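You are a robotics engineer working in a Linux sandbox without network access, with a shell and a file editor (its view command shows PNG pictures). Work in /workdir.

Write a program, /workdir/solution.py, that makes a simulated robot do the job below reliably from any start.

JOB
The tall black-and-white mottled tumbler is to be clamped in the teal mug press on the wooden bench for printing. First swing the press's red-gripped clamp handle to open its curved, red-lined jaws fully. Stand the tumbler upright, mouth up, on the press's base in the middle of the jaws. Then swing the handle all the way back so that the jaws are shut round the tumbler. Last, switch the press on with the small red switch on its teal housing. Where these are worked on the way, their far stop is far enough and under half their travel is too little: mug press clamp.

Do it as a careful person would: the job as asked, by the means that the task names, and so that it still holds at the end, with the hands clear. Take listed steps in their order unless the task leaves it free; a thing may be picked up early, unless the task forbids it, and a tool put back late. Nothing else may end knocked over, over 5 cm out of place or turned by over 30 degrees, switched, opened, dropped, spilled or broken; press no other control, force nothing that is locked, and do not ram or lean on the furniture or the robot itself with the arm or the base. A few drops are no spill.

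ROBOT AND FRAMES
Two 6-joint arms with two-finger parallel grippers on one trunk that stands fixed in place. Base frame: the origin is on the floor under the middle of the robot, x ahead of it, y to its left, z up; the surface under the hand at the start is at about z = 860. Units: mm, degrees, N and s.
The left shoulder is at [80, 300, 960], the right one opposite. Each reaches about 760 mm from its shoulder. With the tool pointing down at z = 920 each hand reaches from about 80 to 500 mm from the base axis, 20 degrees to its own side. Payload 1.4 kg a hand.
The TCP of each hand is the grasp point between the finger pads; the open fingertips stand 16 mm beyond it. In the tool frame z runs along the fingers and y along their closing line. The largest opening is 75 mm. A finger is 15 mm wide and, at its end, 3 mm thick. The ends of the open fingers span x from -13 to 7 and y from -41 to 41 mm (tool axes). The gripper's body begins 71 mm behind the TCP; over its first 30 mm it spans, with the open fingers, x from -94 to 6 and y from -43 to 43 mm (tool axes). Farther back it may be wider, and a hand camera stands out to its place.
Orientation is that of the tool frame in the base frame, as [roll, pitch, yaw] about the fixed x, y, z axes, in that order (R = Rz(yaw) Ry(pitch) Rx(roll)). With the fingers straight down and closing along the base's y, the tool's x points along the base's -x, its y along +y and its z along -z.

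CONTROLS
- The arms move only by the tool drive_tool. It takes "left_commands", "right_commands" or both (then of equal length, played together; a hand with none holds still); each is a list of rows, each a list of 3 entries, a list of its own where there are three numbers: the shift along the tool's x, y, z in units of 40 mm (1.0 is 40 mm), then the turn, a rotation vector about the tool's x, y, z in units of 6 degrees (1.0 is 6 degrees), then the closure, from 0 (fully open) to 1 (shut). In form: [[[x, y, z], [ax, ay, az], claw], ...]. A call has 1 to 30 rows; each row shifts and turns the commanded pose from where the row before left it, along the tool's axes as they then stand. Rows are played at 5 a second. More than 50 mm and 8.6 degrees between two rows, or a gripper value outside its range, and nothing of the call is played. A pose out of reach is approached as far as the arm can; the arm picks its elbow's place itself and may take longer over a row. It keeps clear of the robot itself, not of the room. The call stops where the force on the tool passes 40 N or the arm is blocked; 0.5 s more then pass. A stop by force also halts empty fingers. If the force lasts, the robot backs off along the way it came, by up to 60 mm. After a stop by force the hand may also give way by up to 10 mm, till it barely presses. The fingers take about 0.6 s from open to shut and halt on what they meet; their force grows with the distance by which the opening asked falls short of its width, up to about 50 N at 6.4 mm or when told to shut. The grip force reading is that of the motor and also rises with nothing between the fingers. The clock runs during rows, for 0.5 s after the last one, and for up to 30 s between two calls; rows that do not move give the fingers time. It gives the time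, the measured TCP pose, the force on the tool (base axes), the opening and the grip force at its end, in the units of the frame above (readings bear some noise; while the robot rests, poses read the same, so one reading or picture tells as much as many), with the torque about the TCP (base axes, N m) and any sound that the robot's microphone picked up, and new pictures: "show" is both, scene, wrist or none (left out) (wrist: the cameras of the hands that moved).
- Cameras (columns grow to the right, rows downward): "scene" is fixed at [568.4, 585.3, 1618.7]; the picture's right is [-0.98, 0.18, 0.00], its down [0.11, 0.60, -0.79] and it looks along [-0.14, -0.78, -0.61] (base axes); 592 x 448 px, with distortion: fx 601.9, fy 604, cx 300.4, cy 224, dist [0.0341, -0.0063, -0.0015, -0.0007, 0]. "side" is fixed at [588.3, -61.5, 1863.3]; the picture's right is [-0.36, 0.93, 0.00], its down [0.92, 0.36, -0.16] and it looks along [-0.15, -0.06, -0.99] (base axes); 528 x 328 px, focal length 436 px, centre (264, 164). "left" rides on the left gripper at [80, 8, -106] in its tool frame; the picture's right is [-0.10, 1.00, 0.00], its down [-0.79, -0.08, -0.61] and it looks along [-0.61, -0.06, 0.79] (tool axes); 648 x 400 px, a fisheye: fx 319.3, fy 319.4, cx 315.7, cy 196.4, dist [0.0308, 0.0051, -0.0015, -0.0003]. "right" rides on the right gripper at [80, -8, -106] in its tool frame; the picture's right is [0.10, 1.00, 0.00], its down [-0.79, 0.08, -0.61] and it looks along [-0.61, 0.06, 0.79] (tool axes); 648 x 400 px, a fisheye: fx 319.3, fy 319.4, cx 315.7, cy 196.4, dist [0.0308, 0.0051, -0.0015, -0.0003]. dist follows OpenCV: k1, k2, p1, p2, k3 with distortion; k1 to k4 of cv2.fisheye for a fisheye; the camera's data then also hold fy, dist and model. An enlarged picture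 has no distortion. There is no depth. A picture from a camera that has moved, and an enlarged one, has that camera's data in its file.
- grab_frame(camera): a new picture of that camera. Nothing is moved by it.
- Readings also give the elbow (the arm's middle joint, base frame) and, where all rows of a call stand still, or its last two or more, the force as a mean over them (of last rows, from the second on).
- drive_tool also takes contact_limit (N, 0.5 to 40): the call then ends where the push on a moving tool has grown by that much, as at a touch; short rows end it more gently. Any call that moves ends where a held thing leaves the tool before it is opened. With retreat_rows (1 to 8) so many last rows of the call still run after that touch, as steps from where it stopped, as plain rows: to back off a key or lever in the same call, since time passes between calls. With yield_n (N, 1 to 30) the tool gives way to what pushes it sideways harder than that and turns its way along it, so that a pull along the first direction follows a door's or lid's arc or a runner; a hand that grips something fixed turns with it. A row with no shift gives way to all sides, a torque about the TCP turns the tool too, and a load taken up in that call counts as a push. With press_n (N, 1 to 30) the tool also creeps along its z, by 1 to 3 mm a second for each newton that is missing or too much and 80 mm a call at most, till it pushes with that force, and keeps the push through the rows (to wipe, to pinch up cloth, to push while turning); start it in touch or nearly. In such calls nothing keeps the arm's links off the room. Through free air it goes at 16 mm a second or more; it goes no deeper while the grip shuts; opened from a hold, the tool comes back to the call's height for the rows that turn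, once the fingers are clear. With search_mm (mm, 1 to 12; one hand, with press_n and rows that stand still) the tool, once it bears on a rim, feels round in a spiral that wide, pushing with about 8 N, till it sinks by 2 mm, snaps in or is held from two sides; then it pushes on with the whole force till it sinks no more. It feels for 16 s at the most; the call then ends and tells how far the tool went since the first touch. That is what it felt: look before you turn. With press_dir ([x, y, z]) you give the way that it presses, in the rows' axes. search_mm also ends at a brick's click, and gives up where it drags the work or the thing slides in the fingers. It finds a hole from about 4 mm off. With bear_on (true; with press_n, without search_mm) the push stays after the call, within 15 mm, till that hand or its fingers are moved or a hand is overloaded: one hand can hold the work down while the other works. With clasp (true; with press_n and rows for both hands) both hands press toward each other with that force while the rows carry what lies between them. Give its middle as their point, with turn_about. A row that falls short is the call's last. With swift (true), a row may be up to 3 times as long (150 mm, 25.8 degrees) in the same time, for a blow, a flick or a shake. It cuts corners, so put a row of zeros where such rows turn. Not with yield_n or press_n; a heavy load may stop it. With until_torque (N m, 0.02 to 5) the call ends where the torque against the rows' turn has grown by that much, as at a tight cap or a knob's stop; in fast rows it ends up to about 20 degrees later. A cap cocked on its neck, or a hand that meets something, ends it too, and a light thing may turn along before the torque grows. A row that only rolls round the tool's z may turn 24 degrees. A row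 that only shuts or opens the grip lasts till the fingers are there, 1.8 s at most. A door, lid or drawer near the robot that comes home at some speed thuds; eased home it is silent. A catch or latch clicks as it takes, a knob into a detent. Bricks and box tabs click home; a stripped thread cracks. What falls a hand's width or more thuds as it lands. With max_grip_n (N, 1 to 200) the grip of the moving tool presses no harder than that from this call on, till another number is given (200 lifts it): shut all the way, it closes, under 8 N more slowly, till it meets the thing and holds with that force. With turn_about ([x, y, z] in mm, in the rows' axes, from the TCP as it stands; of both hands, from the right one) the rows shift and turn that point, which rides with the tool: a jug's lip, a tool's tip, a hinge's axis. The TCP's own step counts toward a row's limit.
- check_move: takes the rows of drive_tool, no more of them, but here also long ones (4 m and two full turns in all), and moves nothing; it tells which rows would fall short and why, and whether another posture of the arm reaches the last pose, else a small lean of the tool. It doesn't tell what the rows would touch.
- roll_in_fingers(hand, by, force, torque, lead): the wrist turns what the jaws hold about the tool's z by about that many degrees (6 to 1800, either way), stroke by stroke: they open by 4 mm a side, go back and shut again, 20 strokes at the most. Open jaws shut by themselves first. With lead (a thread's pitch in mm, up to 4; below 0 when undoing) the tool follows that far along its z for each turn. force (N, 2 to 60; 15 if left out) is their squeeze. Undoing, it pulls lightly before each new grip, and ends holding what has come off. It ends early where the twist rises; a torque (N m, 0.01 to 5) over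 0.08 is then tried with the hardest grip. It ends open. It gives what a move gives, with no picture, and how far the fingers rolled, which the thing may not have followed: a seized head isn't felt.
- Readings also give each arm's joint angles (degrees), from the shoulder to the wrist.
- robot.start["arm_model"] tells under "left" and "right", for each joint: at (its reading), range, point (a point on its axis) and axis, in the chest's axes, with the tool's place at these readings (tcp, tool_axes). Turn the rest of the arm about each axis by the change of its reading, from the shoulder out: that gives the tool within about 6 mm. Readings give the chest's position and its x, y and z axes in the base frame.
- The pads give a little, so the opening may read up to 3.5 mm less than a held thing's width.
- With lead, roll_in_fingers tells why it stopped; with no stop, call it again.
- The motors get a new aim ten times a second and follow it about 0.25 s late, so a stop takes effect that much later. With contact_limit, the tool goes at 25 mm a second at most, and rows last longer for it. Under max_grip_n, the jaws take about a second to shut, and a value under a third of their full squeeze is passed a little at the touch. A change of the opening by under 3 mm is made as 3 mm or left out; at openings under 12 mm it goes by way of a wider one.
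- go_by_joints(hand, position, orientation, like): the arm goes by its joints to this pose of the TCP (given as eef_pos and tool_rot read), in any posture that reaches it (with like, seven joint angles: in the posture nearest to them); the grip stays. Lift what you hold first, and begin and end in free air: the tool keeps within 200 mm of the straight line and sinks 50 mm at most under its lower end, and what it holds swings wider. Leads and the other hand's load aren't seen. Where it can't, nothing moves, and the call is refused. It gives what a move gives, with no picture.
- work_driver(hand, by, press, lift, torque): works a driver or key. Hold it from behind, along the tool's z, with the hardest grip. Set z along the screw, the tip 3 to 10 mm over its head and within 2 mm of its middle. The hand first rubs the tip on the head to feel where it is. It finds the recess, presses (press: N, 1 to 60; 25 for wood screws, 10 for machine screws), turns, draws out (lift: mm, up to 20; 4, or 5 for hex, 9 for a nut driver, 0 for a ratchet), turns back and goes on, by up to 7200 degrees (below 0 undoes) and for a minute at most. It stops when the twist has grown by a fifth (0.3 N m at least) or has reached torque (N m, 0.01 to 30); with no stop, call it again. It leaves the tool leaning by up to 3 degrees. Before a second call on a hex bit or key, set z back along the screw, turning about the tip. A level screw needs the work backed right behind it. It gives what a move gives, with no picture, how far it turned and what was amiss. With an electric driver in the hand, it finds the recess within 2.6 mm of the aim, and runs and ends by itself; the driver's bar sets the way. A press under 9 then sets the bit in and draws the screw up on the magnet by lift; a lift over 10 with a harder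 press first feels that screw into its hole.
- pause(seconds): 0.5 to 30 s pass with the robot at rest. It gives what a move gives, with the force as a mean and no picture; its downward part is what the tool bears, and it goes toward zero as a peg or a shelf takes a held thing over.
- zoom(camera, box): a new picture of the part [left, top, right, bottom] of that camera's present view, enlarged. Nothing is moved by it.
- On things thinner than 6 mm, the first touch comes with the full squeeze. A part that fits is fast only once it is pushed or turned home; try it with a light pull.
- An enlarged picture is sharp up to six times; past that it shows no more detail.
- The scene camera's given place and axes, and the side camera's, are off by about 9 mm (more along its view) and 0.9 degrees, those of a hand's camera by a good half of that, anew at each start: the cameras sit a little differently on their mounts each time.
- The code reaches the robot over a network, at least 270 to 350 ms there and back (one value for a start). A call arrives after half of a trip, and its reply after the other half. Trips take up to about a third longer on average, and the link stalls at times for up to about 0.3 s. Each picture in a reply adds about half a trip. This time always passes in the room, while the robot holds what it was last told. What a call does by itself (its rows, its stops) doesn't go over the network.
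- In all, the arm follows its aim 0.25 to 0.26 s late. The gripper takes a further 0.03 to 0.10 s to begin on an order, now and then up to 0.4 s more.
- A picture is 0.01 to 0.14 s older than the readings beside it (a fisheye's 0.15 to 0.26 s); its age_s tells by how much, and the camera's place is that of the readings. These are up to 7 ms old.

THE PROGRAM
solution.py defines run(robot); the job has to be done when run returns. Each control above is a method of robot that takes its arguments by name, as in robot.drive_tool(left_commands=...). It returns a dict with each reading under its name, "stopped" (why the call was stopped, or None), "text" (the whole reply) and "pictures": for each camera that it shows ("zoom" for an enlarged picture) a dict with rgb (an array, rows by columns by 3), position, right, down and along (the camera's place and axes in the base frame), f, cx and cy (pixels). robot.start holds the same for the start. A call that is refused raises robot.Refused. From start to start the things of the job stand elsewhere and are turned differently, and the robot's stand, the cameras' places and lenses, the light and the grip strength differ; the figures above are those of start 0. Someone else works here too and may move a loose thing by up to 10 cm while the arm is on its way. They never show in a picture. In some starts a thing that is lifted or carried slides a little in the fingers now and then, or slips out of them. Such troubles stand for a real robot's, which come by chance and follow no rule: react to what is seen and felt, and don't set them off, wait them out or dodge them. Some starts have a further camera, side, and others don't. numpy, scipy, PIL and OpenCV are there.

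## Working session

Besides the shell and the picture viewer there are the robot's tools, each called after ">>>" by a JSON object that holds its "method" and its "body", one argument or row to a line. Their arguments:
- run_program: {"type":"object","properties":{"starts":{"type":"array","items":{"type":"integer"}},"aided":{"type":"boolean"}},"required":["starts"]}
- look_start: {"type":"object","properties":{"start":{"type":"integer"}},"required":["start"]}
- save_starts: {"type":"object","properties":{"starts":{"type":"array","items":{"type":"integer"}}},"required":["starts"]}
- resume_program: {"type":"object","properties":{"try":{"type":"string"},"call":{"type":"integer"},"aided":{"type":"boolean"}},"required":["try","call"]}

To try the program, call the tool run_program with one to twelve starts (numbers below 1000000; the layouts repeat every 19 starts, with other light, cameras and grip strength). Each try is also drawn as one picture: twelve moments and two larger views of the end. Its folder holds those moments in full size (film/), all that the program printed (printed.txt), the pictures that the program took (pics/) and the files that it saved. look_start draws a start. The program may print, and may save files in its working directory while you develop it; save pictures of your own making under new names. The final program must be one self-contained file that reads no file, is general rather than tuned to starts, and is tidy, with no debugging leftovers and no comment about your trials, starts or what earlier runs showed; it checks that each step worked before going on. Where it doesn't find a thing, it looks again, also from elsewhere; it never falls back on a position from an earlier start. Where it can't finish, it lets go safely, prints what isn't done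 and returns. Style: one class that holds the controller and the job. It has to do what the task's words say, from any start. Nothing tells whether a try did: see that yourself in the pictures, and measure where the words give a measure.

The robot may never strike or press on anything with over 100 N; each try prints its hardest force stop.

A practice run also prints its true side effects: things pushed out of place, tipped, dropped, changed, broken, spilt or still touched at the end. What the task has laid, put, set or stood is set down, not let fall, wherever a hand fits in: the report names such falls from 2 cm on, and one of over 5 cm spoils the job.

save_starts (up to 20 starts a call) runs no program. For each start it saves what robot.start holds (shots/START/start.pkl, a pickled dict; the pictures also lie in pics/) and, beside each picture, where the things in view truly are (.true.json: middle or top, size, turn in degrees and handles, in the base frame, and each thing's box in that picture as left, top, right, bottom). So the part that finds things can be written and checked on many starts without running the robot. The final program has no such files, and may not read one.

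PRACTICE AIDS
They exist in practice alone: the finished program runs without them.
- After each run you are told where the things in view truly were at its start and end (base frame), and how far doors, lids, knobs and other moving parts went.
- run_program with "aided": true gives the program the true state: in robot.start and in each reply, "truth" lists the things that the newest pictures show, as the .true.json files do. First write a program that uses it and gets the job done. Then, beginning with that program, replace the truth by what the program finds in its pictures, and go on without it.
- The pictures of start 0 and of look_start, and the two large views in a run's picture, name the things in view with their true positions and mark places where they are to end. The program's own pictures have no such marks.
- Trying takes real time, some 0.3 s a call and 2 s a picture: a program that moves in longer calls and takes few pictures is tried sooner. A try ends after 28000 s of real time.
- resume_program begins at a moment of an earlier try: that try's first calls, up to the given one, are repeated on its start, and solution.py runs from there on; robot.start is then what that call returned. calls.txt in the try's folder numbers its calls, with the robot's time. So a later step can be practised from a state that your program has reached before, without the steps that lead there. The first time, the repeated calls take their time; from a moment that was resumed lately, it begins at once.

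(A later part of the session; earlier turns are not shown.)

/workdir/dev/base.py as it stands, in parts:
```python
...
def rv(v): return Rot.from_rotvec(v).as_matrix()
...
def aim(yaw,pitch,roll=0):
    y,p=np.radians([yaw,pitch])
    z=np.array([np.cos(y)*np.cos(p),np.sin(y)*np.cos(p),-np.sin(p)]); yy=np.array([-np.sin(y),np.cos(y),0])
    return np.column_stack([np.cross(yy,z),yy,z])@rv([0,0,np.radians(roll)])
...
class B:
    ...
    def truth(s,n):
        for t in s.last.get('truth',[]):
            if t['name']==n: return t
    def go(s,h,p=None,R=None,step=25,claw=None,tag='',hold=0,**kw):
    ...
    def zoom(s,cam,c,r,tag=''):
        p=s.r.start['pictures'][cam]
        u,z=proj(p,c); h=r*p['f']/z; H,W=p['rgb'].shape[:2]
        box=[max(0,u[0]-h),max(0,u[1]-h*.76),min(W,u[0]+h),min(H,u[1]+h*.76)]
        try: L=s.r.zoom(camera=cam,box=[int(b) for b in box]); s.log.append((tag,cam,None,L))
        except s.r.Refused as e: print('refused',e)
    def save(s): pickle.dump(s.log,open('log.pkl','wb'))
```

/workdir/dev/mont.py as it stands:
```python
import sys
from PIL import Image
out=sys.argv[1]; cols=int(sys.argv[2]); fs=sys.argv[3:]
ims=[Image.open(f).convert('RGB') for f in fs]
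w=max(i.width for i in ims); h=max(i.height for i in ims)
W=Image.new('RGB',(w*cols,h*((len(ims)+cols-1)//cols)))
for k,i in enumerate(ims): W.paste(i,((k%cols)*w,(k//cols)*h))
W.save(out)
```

```bash
cd /workdir/runs/003_start0; head -50 printed.txt | grep -v '^left_\|^chest' | cut -c1-190; ls pics/*.png; python3 ../../dev/mont.py /tmp/a.png 3 $(ls pics/*.png | tail -n +5)
```

```text
null r t1.2 cmd [ 398.7 -300.8  885.4] err [ 0.  -0.3  0. ] [0. 0. 0.] F [0.  0.  0.3] open 75.1 0.0 q [-0.3 26.6 93.2 59.7 89.6 -0.2] 
null r t2.4 cmd [ 398.7 -300.8  885.4] err [ 0.  -0.2  0. ] [0. 0. 0.] F [ 0.  -0.6  0. ] open 75.1 0.0 q [-0.3 26.6 93.2 59.7 89.6 -0.2] 
up r t4.2 cmd [ 380. -300. 1000.] err [-0.1 -0.2 -4.6] [ 0.1  0.4 -0.1] F [ 1.9 -1.2 -0.9] open 75.1 0.0 q [-0.1 11.3 87.7 71.4 89.9  0. ] 
horiz r t7.3 cmd [ 400. -300. 1000.] err [ 0.8 -0.3 -0.3] [0.  0.6 0. ] F [ 2.6 -0.6  2.3] open 75.1 0.0 q [ -0.1 -31.  150.4 -10.8  89.8   0. ] 
clock: 7.3
right_eef_pos: [400.8, -300.3, 999.7]
right_tool_rot: [180.0, 71.4, -180.0]
right_contact_force: [2.6, -0.6, 2.3]
right_torque: [-0.05, 0.08, -0.01]
right_opening: 75.1
right_gripper_force: 0.0
right_joint angles: [-0.1, -31.0, 0.0, 150.4, -10.8, 89.8, 0.0]
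right_elbow: [-55.9, -299.9, 1186.0]
right joints allow a turn about the tool's z of: [120.0, -120.0]
null r t8.6 cmd [ 400. -300. 1000.] err [ 0.8 -0.2 -0.4] [-0.   0.6  0.1] F [ 2.6 -0.5  1.3] open 75.1 0.0 q [ -0.1 -31.  150.4 -10.8  89.9  -0.1] 
null r t10.4 cmd [ 400. -300. 1000.] err [ 0.7 -0.2 -0.6] [-0.   0.6  0.1] F [ 2.1 -0.5  2.1] open 75.1 0.0 q [ -0.1 -31.  150.4 -10.8  89.9  -0.1] 
y+1 r t12.4 cmd [ 400. -299. 1000.] err [ 0.3 -0.4  0. ] [-0.   0.6  0.2] F [ 2.5 -1.1  1. ] open 75.1 0.0 q [  0.1 -31.1 150.4 -10.8  89.9   0. ] 
y+1 r t13.5 cmd [ 400. -298. 1000.] err [ 0.4 -0.6 -0.3] [-0.1  0.4  0.1] F [ 3.1 -1.8  0.9] open 75.1 0.1 q [  0.3 -31.1 150.6 -11.1  90.1   0. ] 
y+1 r t14.5 cmd [ 400. -297. 1000.] err [ 0.9 -0.3  0.4] [-0.2  0.2  0.2] F [ 0.9 -1.1  1.9] open 75.1 0.0 q [  0.7 -31.1 150.6 -11.3  90.5   0. ] 
y+1 r t15.6 cmd [ 400. -296. 1000.] err [ 1.  -0.5  0.5] [-0.2  0.2  0.2] F [1.3 0.  0.4] open 75.1 0.0 q [  0.9 -31.1 150.6 -11.3  90.7   0. ] 
y+2 r t16.6 cmd [ 400. -294. 1000.] err [ 0.7 -0.1  0.4] [-0.3  0.2  0.2] F [ 1.3 -1.6  1.1] open 75.1 0.0 q [  1.6 -31.1 150.6 -11.3  91.4   0.2] 
y+2 r t17.7 cmd [ 400. -292. 1000.] err [ 0.8 -0.4  0.4] [-0.3  0.2  0.2] F [ 1.9 -1.2  1.9] open 75.1 0.1 q [  2.1 -31.1 150.6 -11.3  91.7   0.3] 
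y+2 r t18.7 cmd [ 400. -290. 1000.] err [ 0.8 -0.8  0.5] [-0.3  0.2  0.2] F [ 1.  -0.7  0.1] open 75.1 0.1 q [  2.6 -31.1 150.6 -11.3  92.2   0.5] 
y-1 r t19.7 cmd [ 400. -291. 1000.] err [0.8 0.2 0.4] [-0.3  0.2  0.2] F [ 1.4 -1.4  1.1] open 75.1 0.1 q [  2.6 -31.1 150.7 -11.3  92.2   0.5] 
y-1 r t20.7 cmd [ 400. -292. 1000.] err [0.7 0.3 0.3] [-0.3  0.2  0.1] F [ 1.1 -0.4  0.9] open 75.1 0.0 q [  2.4 -31.1 150.7 -11.3  92.2   0.4] 
y-1 r t21.8 cmd [ 400. -293. 1000.] err [0.8 0.7 0.2] [-0.3  0.2  0.1] F [0.7 0.8 0.9] open 75.1 0.2 q [  2.3 -31.1 150.7 -11.3  92.1   0.4] 
y-1 r t22.9 cmd [ 400. -294. 1000.] err [0.7 0.3 0.3] [-0.2  0.2  0.1] F [1.5 1.9 1.4] open 75.1 0.0 q [  1.8 -31.1 150.7 -11.3  91.7   0.4] 
y-2 r t23.9 cmd [ 400. -296. 1000.] err [0.7 0.6 0.4] [-0.1  0.2  0.1] F [0.7 1.3 0.2] open 75.1 0.0 q [  1.4 -31.1 150.7 -11.3  91.3   0.4] 
y-2 r t24.9 cmd [ 400. -298. 1000.] err [0.7 1.3 0.3] [-0.   0.2 -0. ] F [1.2 1.3 1.1] open 75.1 0.1 q [  0.9 -31.1 150.7 -11.3  90.9   0.3] 
y-2 r t25.9 cmd [ 400. -300. 1000.] err [0.8 0.5 0.2] [-0.   0.3 -0. ] F [2.4 1.8 1. ] open 75.1 0.1 q [  0.2 -31.1 150.7 -11.3  90.2   0.1] 
z+2 r t27.0 cmd [ 400. -300. 1002.] err [ 0.6  0.5 -0.5] [ 0.   0.1 -0. ] F [ 0.6 -0.7 -1.2] open 75.1 0.0 q [  0.2 -31.3 150.7 -11.2  90.1   0.1] 
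z+2 r t28.0 cmd [ 400. -300. 1004.] err [ 0.1  0.4 -3.5] [0.  0.3 0.1] F [ 0.4  1.7 -1.3] open 75.1 0.1 q [  0.1 -31.3 150.6 -11.   90.    0. ] 
z+2 r t29.1 cmd [ 400. -300. 1006.] err [-1.2  0.6 -4.7] [0.  0.5 0.1] F [ 2.1 -0.1 -3.6] open 75.1 0.1 q [  0.1 -31.7 150.4 -10.2  90.    0. ] 
z+2 r t30.1 cmd [ 400. -300. 1008.] err [ 0.   0.7 -3. ] [0.  0.2 0.1] F [ 1.1 -0.5 -2.8] open 75.1 0.0 q [  0.1 -31.7 149.9 -10.   90.1   0. ] 
z+4 r t31.1 cmd [ 400. -300. 1012.] err [-0.3  0.6 -4.7] [0.  0.4 0.1] F [-1.6  0.7 -3.7] open 75.1 0.1 q [  0.1 -31.9 149.2  -8.9  90.    0. ] 
z-2 r t32.2 cmd [ 400. -300. 1010.] err [-0.3  0.6 -2.7] [0.  0.4 0.1] F [-0.2  0.4 -0.9] open 75.1 0.0 q [  0.1 -31.9 149.3  -9.   90.    0. ] 
z-2 r t33.2 cmd [ 400. -300. 1008.] err [ 0.   0.9 -0.2] [0.  0.2 0.1] F [ 0.1 -0.3  0. ] open 75.1 0.0 q [  0.1 -31.9 149.3  -9.1  90.    0. ] 
z-2 r t34.3 cmd [ 400. -300. 1006.] err [0.1 1.1 1.9] [0.  0.1 0.2] F [1.1 0.7 1.5] open 75.1 0.0 q [  0.2 -31.9 149.3  -9.3  90.    0. ] 
z-2 r t35.3 cmd [ 400. -300. 1004.] err [0.2 1.1 3.1] [ 0.  -0.1  0.2] F [-0.9 -0.3  2.2] open 75.1 0.0 q [  0.2 -31.9 149.8  -9.9  90.    0. ] 
z-4 r t36.3 cmd [ 400. -300. 1000.] err [-0.1  0.2  3.6] [ 0.  -0.1  0.1] F [1.1 2.5 2.9] open 75.1 0.0 q [  0.  -31.7 150.5 -11.   90.    0. ] 
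pics/000_left.png
pics/000_right.png
pics/000_scene.png
pics/000_side.png
pics/004_right.png
pics/004_scene.png
pics/007_zoom.png
pics/008_zoom.png
pics/038_right.png
pics/039_right.png
pics/039_scene.png
pics/040_zoom.png
pics/041_zoom.png
pics/042_right.png
pics/043_zoom.png
pics/044_zoom.png
pics/048_left.png
```

View /tmp/a.png

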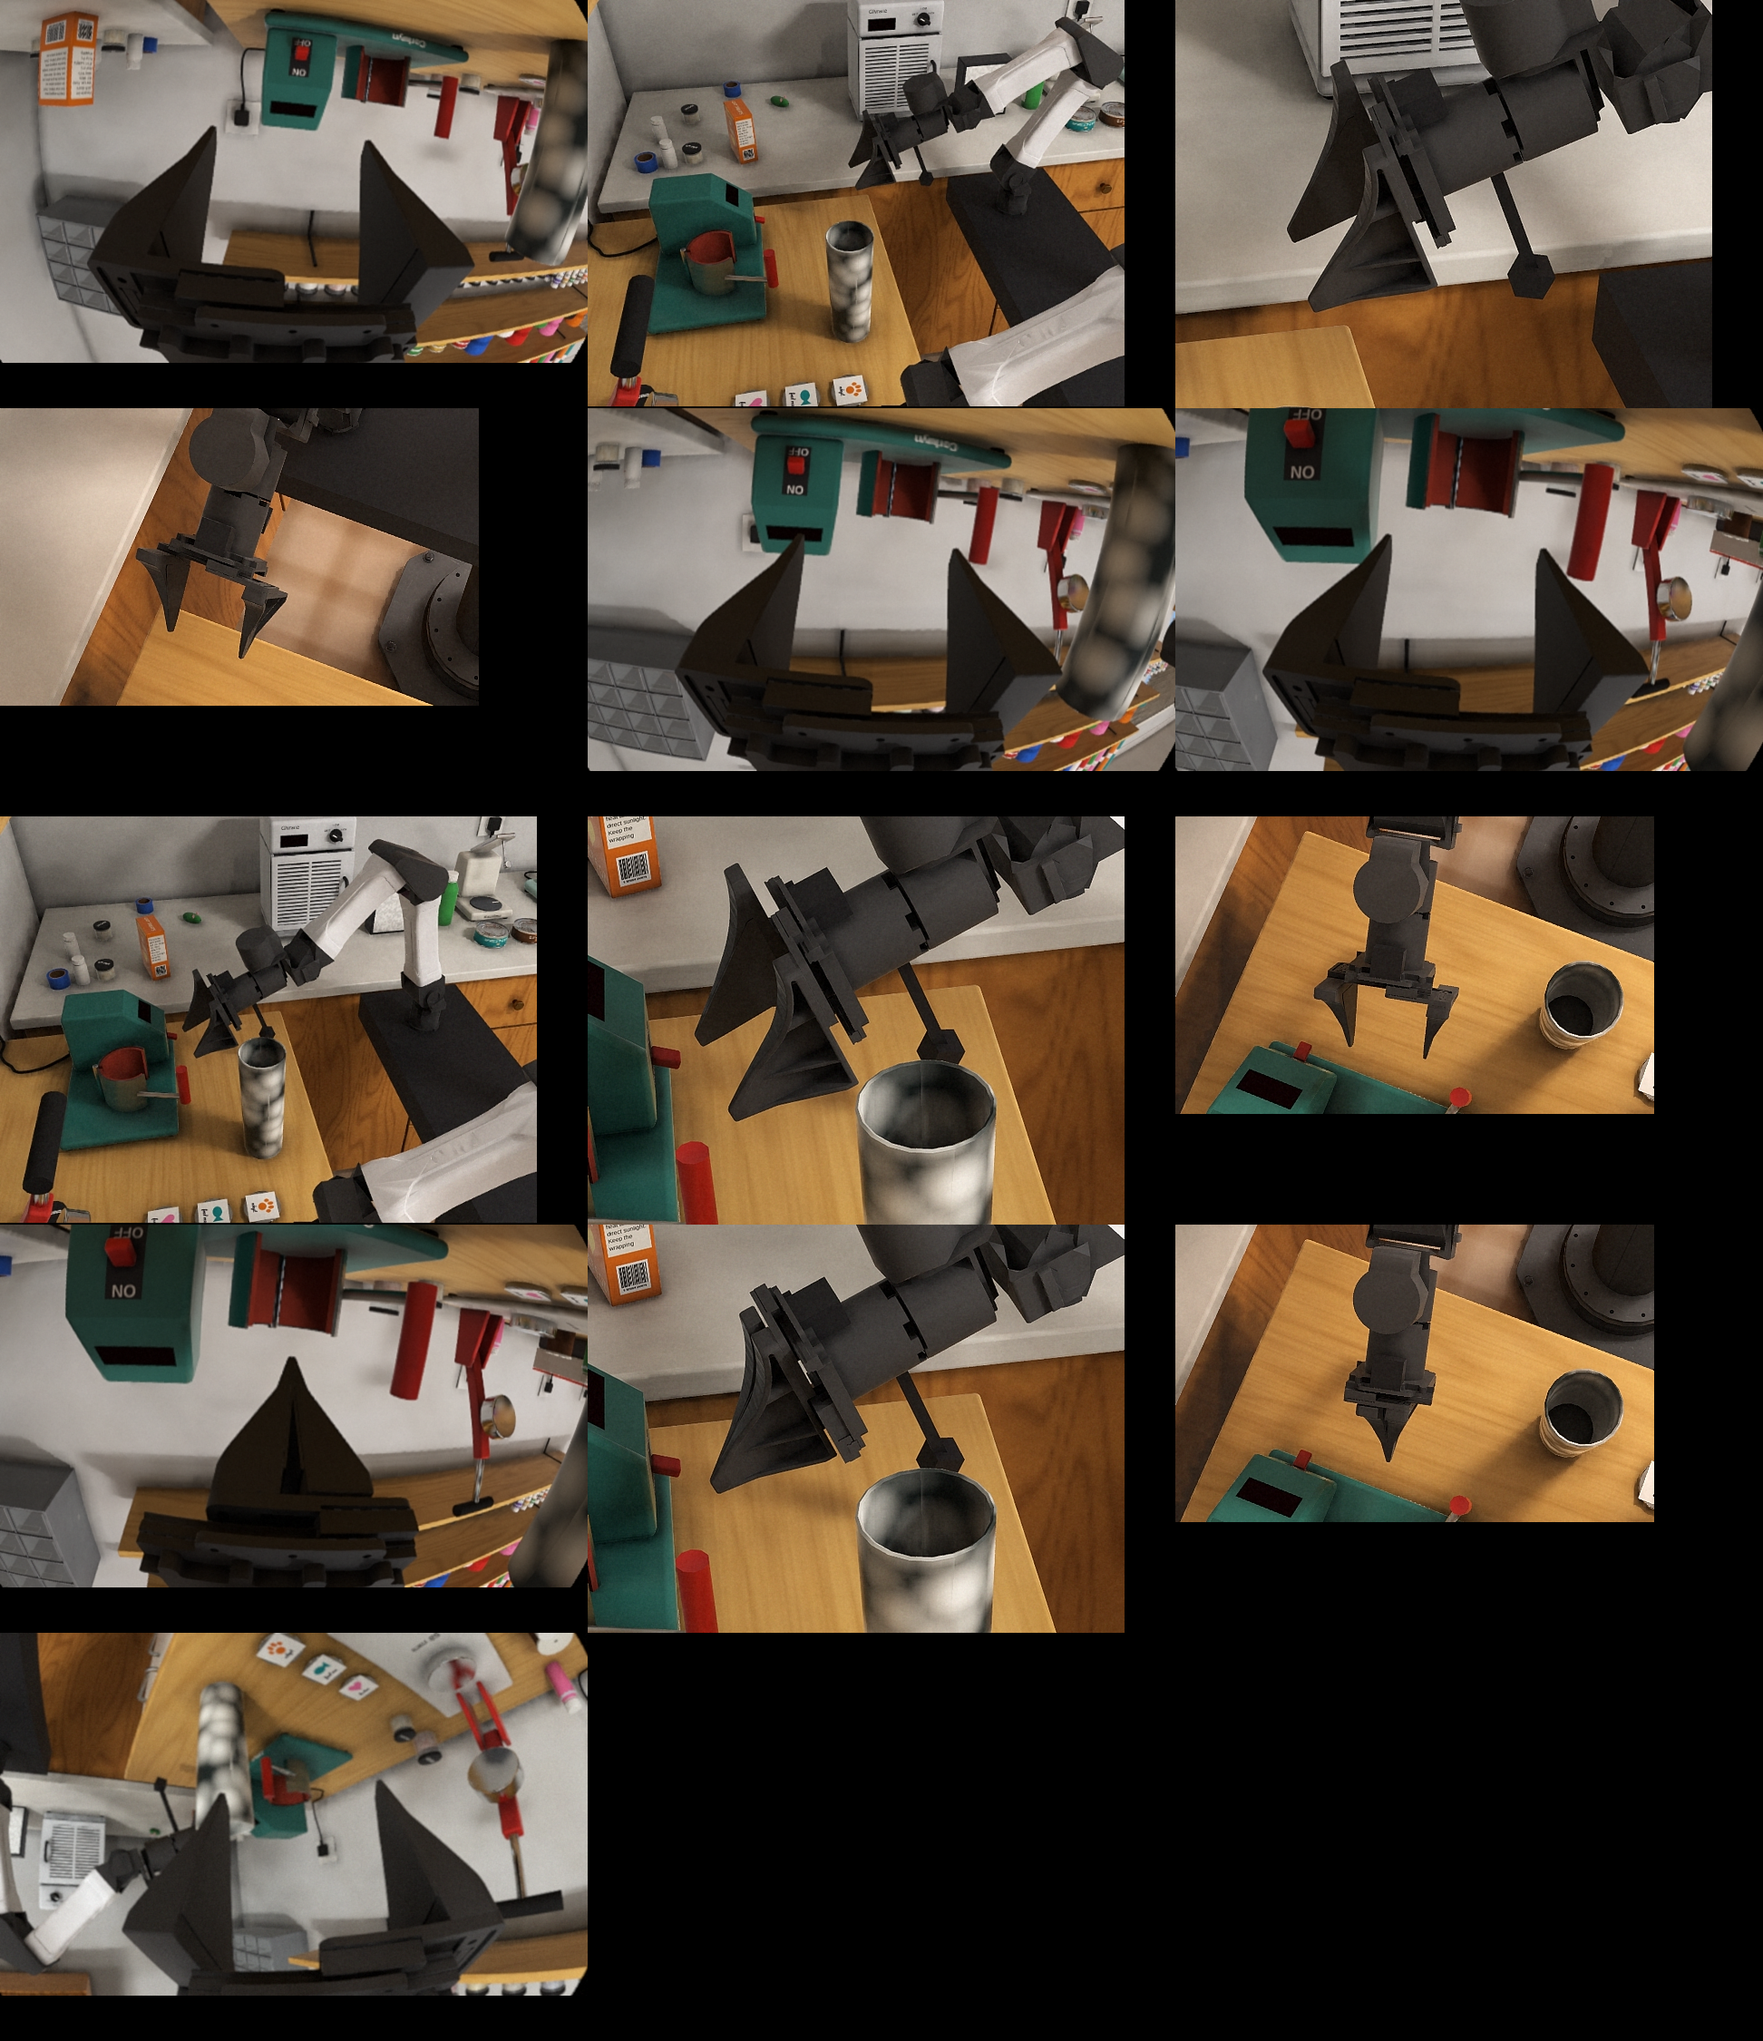

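```bash
cd /workdir; cat dev/base.py > solution.py; cat >> solution.py <<'E'
def run(robot):
    b=B(robot); h='left'
    cuff=np.array(b.truth('mug press cuff')['top']); piv=np.array(b.truth('mug press clamp')['pivot'])
    H0=np.array(b.truth('mug press clamp')['handles'][0])
    def hz(box):
        L=robot.zoom(camera=h,box=box); b.log.append(('z',h,None,L))
    def handle(a): return piv+rv([0,0,-np.radians(a)])@(H0-piv)+[0,0,10]
    def now():
        t=b.truth('mug press clamp'); print('   clamp',t and (t['now'],t['handles']),b.last.get('sound'),[k for k in b.last if 'sound' in k], [l for l in b.last['text'].split('\n') if 'sound' in l or 'hear' in l])
    b.go(h,[380,300,1000],aim(0,80),tag='up')
    b.go(h,[380,300,1050],aim(0,45),tag='up')
    b.go(h,[480,80,1060],aim(-45,45),tag='look',hold=3,show='wrist'); hz([180,0,480,185])
    R=aim(-45,20)
    b.go(h,handle(0)-R[:,2]*70,R,tag='pre',hold=3,claw=0.3,show='wrist'); hz([150,0,480,204])
    b.go(h,handle(0),R,step=15,tag='at',hold=3,show='both'); now()
    b.go(h,claw=1,hold=6,max_grip_n=25,tag='grip',show='both'); now()
    for a in (3,6,10,15,20,25,30,35,40,43,46):
        b.go(h,handle(a),aim(-45+a*.3,20),step=5,tag='a%d'%a,hold=2,show='scene'); now()
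    b.go(h,handle(40),step=5,tag='back',hold=2,show='scene'); now()
    b.go(h,claw=.3,hold=4,tag='rel',show='both'); now()
    R=b.cmd[h][1]
    b.go(h,handle(40)-R[:,2]*90,tag='off',hold=3,show='both'); now()
    b.zoom('scene',cuff+[-20,30,40],130); b.zoom('side',cuff+[0,0,40],150)
    h='right'
    b.go(h,[380,-330,1000],aim(0,80),tag='up')
    b.go(h,[400,-330,1000],aim(0,40),tag='up',hold=3,show='wrist'); hz([230,40,480,195])
    S=np.array(b.truth('mug press power switch')['handles'][0])
    R=aim(0,42)
    b.go(h,S+[-70,0,30],R,tag='pre',claw=0.45,hold=3,show='wrist'); hz([220,30,420,154])
    b.go(h,S+[-25,0,8],R,tag='pre',hold=3,show='wrist'); hz([220,60,420,184])
    b.zoom('scene',S+[-30,0,20],90)
    b.go(h,S+[-12,0,6],R,tag='at',step=5,hold=3,show='wrist')
    b.zoom('scene',S+[-30,0,20],90)
    b.go(h,claw=1,hold=6,max_grip_n=25,tag='grip',show='both')
    for k in range(7):
        b.go(h,b.cmd[h][0]+[0,0,4],step=2,hold=2,tag='lift',show='scene'); print('   sw',b.truth('mug press power switch') and b.truth('mug press power switch')['now'],list(b.last)[-6:], b.last['text'].split('\n')[-2:])
    b.go(h,claw=.45,hold=4,tag='rel',show='both')
    b.go(h,S+[-70,0,30],R,tag='off',hold=3,show='wrist'); hz([220,30,420,154])
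    b.zoom('scene',S+[20,0,20],120)
    b.save()
E
```

```text
(no output)
```

>>> {"method": "run_program", "body": {
  "starts": [13],
  "aided": true
}}

```text
start 13: the program ran to its end; ended at 87 s after 46 calls; force stops 0; side effects: none; picture: runs/004_start13/film.png
truly, at the start (base frame, mm): mug press clamp middle [663.0, -125.0, 928.0], turned to 0.0 degrees (shut 0.0, open 40.0); tall tumbler middle [460.0, -138.0, 965.0], turned 58.0 degrees; mug press cuff top [690.0, -160.0, 882.0], turned -90.0 degrees; mug press power switch middle [610.0, -288.0, 912.0], turned to -0.0 degrees (shut 0.0, open 44.0); jar candle middle [547.0, 412.0, 900.0], turned -12.0 degrees; badge blank middle [490.0, 100.0, 864.0], turned 90.0 degrees; craft paint bottle middle [635.0, 370.0, 907.0], turned -160.0 degrees; badge blank middle [565.0, 100.0, 864.0], turned 90.0 degrees; craft bench column 3 top drawer middle [592.0, 275.0, 706.0], slid to 0.0 (shut 0.0, open 410.0); craft bench column 4 top drawer middle [597.0, -171.0, 727.0], slid to 0.0 (shut 0.0, open 410.0); badge press middle [685.0, 230.0, 922.0], turned -90.0 degrees; badge blank middle [640.0, 100.0, 864.0], turned 90.0 degrees; mug press middle [710.0, -200.0, 935.0], turned -90.0 degrees; tag engraver start button middle [614.0, 550.0, 913.0], slid to -0.0 (shut 0.0, open 3.0); twine spool middle [717.0, 389.0, 890.0], turned -154.0 degrees; pet tag middle [480.0, 660.0, 861.0], turned -90.0 degrees
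truly, at the end (base frame, mm): mug press clamp middle [664.0, -125.0, 928.0], turned to 0.0 degrees (shut 0.0, open 40.0); tall tumbler middle [460.0, -138.0, 965.0], turned 58.0 degrees; mug press cuff top [690.0, -160.0, 882.0], turned -90.0 degrees; mug press power switch middle [610.0, -287.0, 912.0], turned to -0.0 degrees (shut 0.0, open 44.0); badge blank middle [565.0, 100.0, 864.0], turned 90.0 degrees; mug press middle [710.0, -200.0, 935.0], turned -90.0 degrees; badge blank middle [490.0, 100.0, 864.0], turned 90.0 degrees; badge blank middle [640.0, 100.0, 864.0], turned 90.0 degrees; sequin pot middle [798.0, 76.0, 880.0], turned -177.0 degrees; badge press middle [685.0, 230.0, 922.0], turned -90.0 degrees; badge press lever middle [741.0, 230.0, 1084.0], turned to -0.0 degrees (shut 0.0, open 65.0); cat treat box middle [642.0, -626.0, 925.0], turned 106.0 degrees; bead pot middle [909.0, 69.0, 890.0], turned 177.0 degrees; mug press cord middle [922.0, -344.0, 891.0]; collar bell pot middle [765.0, -617.0, 880.0], turned -30.0 degrees; craft paint bottle middle [635.0, 370.0, 907.0], turned -160.0 degrees
truly, parts that move: mug press clamp turns from 0 (shut) to 40 (open) degrees: 0 at the start, 0 to 0.5 on the way, 0 at the end; mug press power switch turns from 0 (shut) to 44 (open) degrees: -0 at the start, -0 to -0 on the way, -0 at the end; craft bench column 3 top drawer slides from 0 (shut) to 410 (open) mm: 0 at the start, 0 to 0 on the way, 0 at the end; craft bench column 4 top drawer slides from 0 (shut) to 410 (open) mm: 0 at the start, 0 to 0 on the way, 0 at the end; tag engraver start button slides from 0 (shut) to 3 (open) mm: -0 at the start, -0 to -0 on the way, -0 at the end; badge press lever turns from 0 (shut) to 65 (open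) degrees: -0 at the start, -0 to -0 on the way, -0 at the end; craft bench column 4 second drawer slides from 0 (shut) to 410 (open) mm: 0 at the start, 0 to 0 on the way, 0 at the end; air purifier door turns from 0 (shut) to 110 (open) degrees: 0 at the start, 0 to 0 on the way, 0 at the end
[0.0, 0.0, 1.0]]', 'stops so far: 1']
lift r t71.9 cmd [ 593. -287.  924.] err [-1.  -0.4 -2.8] [ 0.1 -0.1  0.1] F [-2.9  0.1 -2.2] open 0.0 8.1 q [ 1.6 27.8 94.2  9.8 91.2  1.1] 
   sw -0.0 ["right joints allow a turn about the tool's z of", 'chest position', 'chest axes', 'stops so far', 'truth', 'pictures'] ['chest axes: [[1.0, 0.0, 0.0], [0.0, 1.0, 0.0], [0.0, 0.0, 1.0]]', 'stops so far: 1']
lift r t73.7 cmd [ 593. -287.  928.] err [-1.3 -0.7 -5.3] [-0.   0.1  0. ] F [-1.  -0.2 -1.8] open 0.0 8.7 q [ 1.6 27.8 93.7 10.6 91.2  1.1] 
   sw -0.0 ["right joints allow a turn about the tool's z of", 'chest position', 'chest axes', 'stops so far', 'truth', 'pictures'] ['chest axes: [[1.0, 0.0, 0.0], [0.0, 1.0, 0.0], [0.0, 0.0, 1.0]]', 'stops so far: 1']
lift r t75.5 cmd [ 593. -287.  932.] err [-2.1 -1.1 -8.8] [ 0.   0.6 -0. ] F [-1.8  0.  -2.9] open 0.0 8.3 q [ 1.6 27.8 93.3 11.5 91.2  1.1] 
   sw -0.0 ["right joints allow a turn about the tool's z of", 'chest position', 'chest axes', 'stops so far', 'truth', 'pictures'] ['chest axes: [[1.0, 0.0, 0.0], [0.0, 1.0, 0.0], [0.0, 0.0, 1.0]]', 'stops so far: 1']
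lift r t77.5 cmd [ 593. -287.  936.] err [ -1.6  -1.1 -10.2] [0.  0.7 0. ] F [ 0.   0.5 -1.8] open 0.0 8.3 q [ 1.6 27.8 92.7 12.2 91.2  1.1] 
   sw -0.0 ["right joints allow a turn about the tool's z of", 'chest position', 'chest axes', 'stops so far', 'truth', 'pictures'] ['chest axes: [[1.0, 0.0, 0.0], [0.0, 1.0, 0.0], [0.0, 0.0, 1.0]]', 'stops so far: 1']
lift r t79.2 cmd [ 593. -287.  940.] err [ -1.7  -1.1 -11.3] [-0.   0.9  0. ] F [-0.7 -0.1 -2.5] open 0.0 8.1 q [ 1.6 27.7 91.9 13.2 91.2  1.1] 
   sw -0.0 ["right joints allow a turn about the tool's z of", 'chest position', 'chest axes', 'stops so far', 'truth', 'pictures'] ['chest axes: [[1.0, 0.0, 0.0], [0.0, 1.0, 0.0], [0.0, 0.0, 1.0]]', 'stops so far: 1']
lift r t81.1 cmd [ 593. -287.  944.] err [ -1.1  -0.9 -10.4] [ 0.   0.7 -0. ] F [ 0.6  0.  -1.8] open 0.0 8.9 q [ 1.6 27.5 91.2 14.  91.2  1.1] 
   sw -0.0 ["right joints allow a turn about the tool's z of", 'chest position', 'chest axes', 'stops so far', 'truth', 'pictures'] ['chest axes: [[1.0, 0.0, 0.0], [0.0, 1.0, 0.0], [0.0, 0.0, 1.0]]', 'stops so far: 1']
rel r t83.5 cmd [ 593. -287.  944.] err [-1.2 -0.5 -8.9] [-0.1  1.  -0.1] F [ 1.2  0.5 -2. ] open 41.2 0.0 q [ 1.6 27.5 90.8 14.7 91.3  1.1] 
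off r t85.9 cmd [ 535. -287.  940.] err [ 0.6 -1.6 -4.7] [-0.1  0.6  0. ] F [ 4.1 -0.2  0.2] open 41.2 0.0 q [  1.7  15.6 107.6   9.5  91.3   1.1]
```

```bash
cd /workdir/runs/004_start13; grep -v '^   sw' printed.txt | head -52 | cut -c1-200 | sed 's/None \[\] \[\]//'; ls pics/*.png | tr '\n' ' '
```

```text
up l t1.7 cmd [ 380.  300. 1000.] err [ 0.2  1.6 -7.1] [0.2 0.8 0. ] F [-0.5  0.8 -2.4] open 75.0 0.0 q [-0.2 11.7 87.8 71.2 90.1 -0.2] 
up l t3.7 cmd [ 380.  300. 1050.] err [ 0.9  0.4 -0.2] [ 0.1  0.6 -0.1] F [2.2 1.4 1.1] open 75.0 0.1 q [ -0.1 -18.7 112.8  41.5  90.   -0.2] 
look l t7.2 cmd [ 480.   80. 1060.] err [-1.1  1.8 -0.9] [-0.1 -0.2  0.6] F [1.4 0.3 0.3] open 75.0 0.0 q [ 23.8  15.6  77.4  43.6  75.6 -14.8] 
pre l t10.7 cmd [546.5 -58.5 993.9] err [-0.5  2.1  4.1] [ 0.1 -0.3  0. ] F [-2.9  2.7  0.8] open 53.0 0.0 q [33.6 29.7 89.6 -9.1 79.4 -4.2] 
at l t13.8 cmd [ 593. -105.  970.] err [0.2 1.9 6. ] [-0.3 -0.8 -0.2] F [-6.1  4.3 -1.5] open 53.0 0.1 q [35.  45.9 68.5 -4.9 80.6 -3.7] 
   clamp (0.0, [[593.0, -105.0, 960.0]]) 
grip l t17.8 cmd [ 593. -105.  970.] err [-1.4 -0.1  4.4] [-0.3 -0.2 -0.2] F [-5.1  3.3  0.4] open 19.8 25.5 q [35.2 46.3 67.8 -4.  80.5 -3.4] 
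   clamp (0.0, [[593.0, -105.0, 960.0]]) 
a3 l t19.9 cmd [596.6 -97.3 970. ] err [-3.9 -6.5  4.5] [-0.4 -0.2 -0.9] F [ 1.8 -3.   2.7] open 19.8 25.0 q [35.  46.2 68.  -4.4 80.5 -3.3] 
   clamp (0.0, [[593.0, -105.0, 960.0]]) 
a6 l t21.7 cmd [600.5 -89.8 970. ] err [ -7.  -13.    4.4] [-0.6 -0.3 -2.1] F [ 2.2 -4.6  1.2] open 19.8 24.9 q [34.8 46.2 68.3 -4.7 80.1 -3.3] 
   clamp (0.1, [[593.0, -105.0, 960.0]]) 
a10 l t23.7 cmd [606.4 -80.1 970. ] err [-12.5 -21.5   4.4] [-1.  -0.3 -3.6] F [ 2.4 -5.3  1. ] open 19.8 24.9 q [34.5 46.1 68.7 -5.3 79.4 -3.2] 
   clamp (0.2, [[593.0, -105.0, 960.0]]) 
a15 l t25.7 cmd [614.6 -68.6 970. ] err [-19.9 -31.8   4.4] [-1.3 -0.3 -5.3] F [ 2.6 -9.   1.5] open 19.8 24.4 q [34.3 46.1 68.9 -5.7 78.8 -3.1] 
   clamp (0.3, [[593.0, -104.0, 960.0]]) 
a20 l t28.0 cmd [623.9 -57.9 970. ] err [-28.7 -41.2   3.5] [-1.4 -0.1 -7. ] F [-8.  -2.8 -0.4] open 19.8 25.2 q [34.  46.1 68.9 -5.6 78.3 -3. ] 
   clamp (0.4, [[593.0, -104.0, 960.0]]) 
a25 l t29.9 cmd [634. -48. 970.] err [-37.6 -50.3   3. ] [-1.5  0.7 -9.2] F [-10.9  -2.2   0.1] open 19.8 25.4 q [33.6 46.6 67.7 -4.2 77.2 -3. ] 
   clamp (0.5, [[593.0, -104.0, 960.0]]) 
a30 l t32.0 cmd [645.  -39.1 970. ] err [-47.8 -58.4   2.5] [ -1.3   1.7 -11.5] F [-15.9  -1.6  -0.5] open 20.1 26.2 q [33.2 47.3 65.7 -1.9 75.9 -3.2] 
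   clamp (0.4, [[593.0, -104.0, 960.0]]) 
a35 l t34.0 cmd [656.7 -31.1 970. ] err [-58.7 -66.    1.9] [ -0.7   3.  -13.7] F [-19.8   0.2   0.1] open 20.1 26.3 q [32.9 48.3 63.   1.3 75.  -3.5] 
   clamp (0.4, [[593.0, -104.0, 960.0]]) 
a40 l t36.1 cmd [669.  -24.2 970. ] err [-70.  -72.6   1.2] [ -0.3   5.1 -16.2] F [-23.4   1.8   2.5] open 20.5 28.5 q [32.5 49.9 58.6  6.2 73.6 -3.5] 
   clamp (0.4, [[593.0, -104.0, 960.0]]) 
a43 l t37.9 cmd [676.7 -20.6 970. ] err [-76.8 -76.5   0.8] [ -0.3   6.5 -17.3] F [-26.3   2.7   3.5] open 21.1 26.9 q [32.3 51.2 55.5  9.3 72.8 -3.3] 
   clamp (0.4, [[593.0, -104.0, 960.0]]) 
a46 l t39.7 cmd [684.5 -17.4 970. ] err [-81.6 -81.7   0.5] [ -0.6   7.2 -18.3] F [-20.9  -1.3   4.6] open 21.1 23.7 q [32.3 52.8 52.4 11.1 72.5 -2.9] 
   clamp (0.5, [[593.0, -104.0, 960.0]]) 
back l t43.0 cmd [669.  -24.2 970. ] err [-70.5 -85.7   3.7] [ -2.2   3.8 -20.1] F [-5.9  2.6  0.3] open 19.8 21.4 q [33.1 51.2 57.7  3.7 71.7 -3. ] stopped in row 6 (left hand): the arm was blocked; 
   clamp (0.1, [[593.0, -105.0, 960.0]]) 
rel l t45.5 cmd [669.  -24.2 970. ] err [-67.1 -82.    3.2] [ -2.5   4.2 -18.4] F [ 0.9 -1.   0.9] open 52.7 0.0 q [32.8 51.2 57.7  3.7 72.8 -2. ] 
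   clamp (0.0, [[593.0, -105.0, 960.0]]) 
off l t48.0 cmd [ 596.7   19.6 1000.8] err [-45.9 -59.6  -3.8] [ -2.5   5.7 -17.1] F [ 4.8 -3.1 -0.6] open 52.7 0.1 q [29.6 30.8 85.5 -2.2 70.8 -2.4] 
   clamp (0.0, [[593.0, -105.0, 960.0]]) 
up r t51.2 cmd [ 380. -330. 1000.] err [ 1.7  0.4 -4.8] [-0.1  0.4  0.1] F [3.  0.5 0.7] open 75.0 0.1 q [-5.  12.  86.8 71.6 89.2 -4.9] 
up r t54.2 cmd [ 400. -330. 1000.] err [-0.2 -0.3  0.3] [-0.3  0.6  0.1] F [ 2.  -0.1  1.1] open 75.0 0.2 q [ -7.  -18.4 126.8  22.5  84.7  -4.9] 
pre r t57.7 cmd [ 535. -287.  940.] err [-5.3 -2.3 -1.4] [-0.   0.6 -0. ] F [-4.2 -0.5 -0.8] open 40.9 0.1 q [  1.6  14.1 108.7   9.8  91.2   1.1] 
pre r t60.4 cmd [ 580. -287.  918.] err [-5.3 -0.8 -0.7] [-0.   0.6 -0. ] F [-4.1 -0.2 -0.7] open 40.9 0.0 q [ 1.6 24.9 99.1  8.7 91.2  1.1] 
at r t63.6 cmd [ 593. -287.  916.] err [-2.9 -0.4  1.5] [-0.  -0.2  0. ] F [-5.  -0.3 -0.1] open 40.9 0.0 q [ 1.7 27.7 95.3  8.8 91.2  1.1] 
grip r t68.1 cmd [ 593. -287.  916.] err [-1.6 -0.6  1.7] [ 0.1 -0.2  0.1] F [-3.4 -1.   0.8] open 0.0 8.5 q [ 1.6 27.8 95.1  8.8 91.2  1.1] 
lift r t70.1 cmd [ 593. -287.  920.] err [-2.1 -0.8 -2.4] [ 0.1 -0.1 -0. ] F [-4.1  0.6 -0.9] open 0.0 9.0 q [ 1.6 27.8 95.   9.1 91.2  1.1] 
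lift r t71.9 cmd [ 593. -287.  924.] err [-1.  -0.4 -2.8] [ 0.1 -0.1  0.1] F [-2.9  0.1 -2.2] open 0.0 8.1 q [ 1.6 27.8 94.2  9.8 91.2  1.1] 
lift r t73.7 cmd [ 593. -287.  928.] err [-1.3 -0.7 -5.3] [-0.   0.1  0. ] F [-1.  -0.2 -1.8] open 0.0 8.7 q [ 1.6 27.8 93.7 10.6 91.2  1.1] 
lift r t75.5 cmd [ 593. -287.  932.] err [-2.1 -1.1 -8.8] [ 0.   0.6 -0. ] F [-1.8  0.  -2.9] open 0.0 8.3 q [ 1.6 27.8 93.3 11.5 91.2  1.1] 
lift r t77.5 cmd [ 593. -287.  936.] err [ -1.6  -1.1 -10.2] [0.  0.7 0. ] F [ 0.   0.5 -1.8] open 0.0 8.3 q [ 1.6 27.8 92.7 12.2 91.2  1.1] 
lift r t79.2 cmd [ 593. -287.  940.] err [ -1.7  -1.1 -11.3] [-0.   0.9  0. ] F [-0.7 -0.1 -2.5] open 0.0 8.1 q [ 1.6 27.7 91.9 13.2 91.2  1.1] 
lift r t81.1 cmd [ 593. -287.  944.] err [ -1.1  -0.9 -10.4] [ 0.   0.7 -0. ] F [ 0.6  0.  -1.8] open 0.0 8.9 q [ 1.6 27.5 91.2 14.  91.2  1.1] 
rel r t83.5 cmd [ 593. -287.  944.] err [-1.2 -0.5 -8.9] [-0.1  1.  -0.1] F [ 1.2  0.5 -2. ] open 41.2 0.0 q [ 1.6 27.5 90.8 14.7 91.3  1.1] 
off r t85.9 cmd [ 535. -287.  940.] err [ 0.6 -1.6 -4.7] [-0.1  0.6  0. ] F [ 4.1 -0.2  0.2] open 41.2 0.0 q [  1.7  15.6 107.6   9.5  91.3   1.1] 
pics/000_left.png pics/000_right.png pics/000_scene.png pics/000_side.png pics/003_left.png pics/005_zoom.png pics/006_left.png pics/007_zoom.png pics/008_left.png pics/008_scene.png pics/009_left.png pics/009_scene.png pics/010_scene.png pics/011_scene.png pics/012_scene.png pics/013_scene.png pics/014_scene.png pics/015_scene.png pics/016_scene.png pics/017_scene.png pics/018_scene.png pics/019_scene.png pics/020_scene.png pics/021_scene.png pics/022_left.png pics/022_scene.png pics/023_left.png pics/023_scene.png pics/024_zoom.png pics/025_zoom.png pics/027_right.png pics/029_zoom.png pics/030_right.png pics/031_zoom.png pics/032_right.png pics/034_zoom.png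 pics/035_zoom.png pics/036_right.png pics/037_zoom.png pics/038_right.png pics/038_scene.png pics/039_scene.png pics/040_scene.png pics/041_scene.png pics/042_scene.png pics/043_scene.png pics/044_scene.png pics/045_scene.png pics/046_right.png pics/046_scene.png pics/047_right.png pics/048_zoom.png pics/049_zoom.png 
```

```bash
cd /workdir/runs/004_start13/pics; python3 ../../../dev/mont.py /tmp/a.png 3 005_zoom.png 007_zoom.png 009_left.png 020_scene.png 031_zoom.png 034_zoom.png 036_right.png 037_zoom.png 038_right.png
```

```text
(no output)
```

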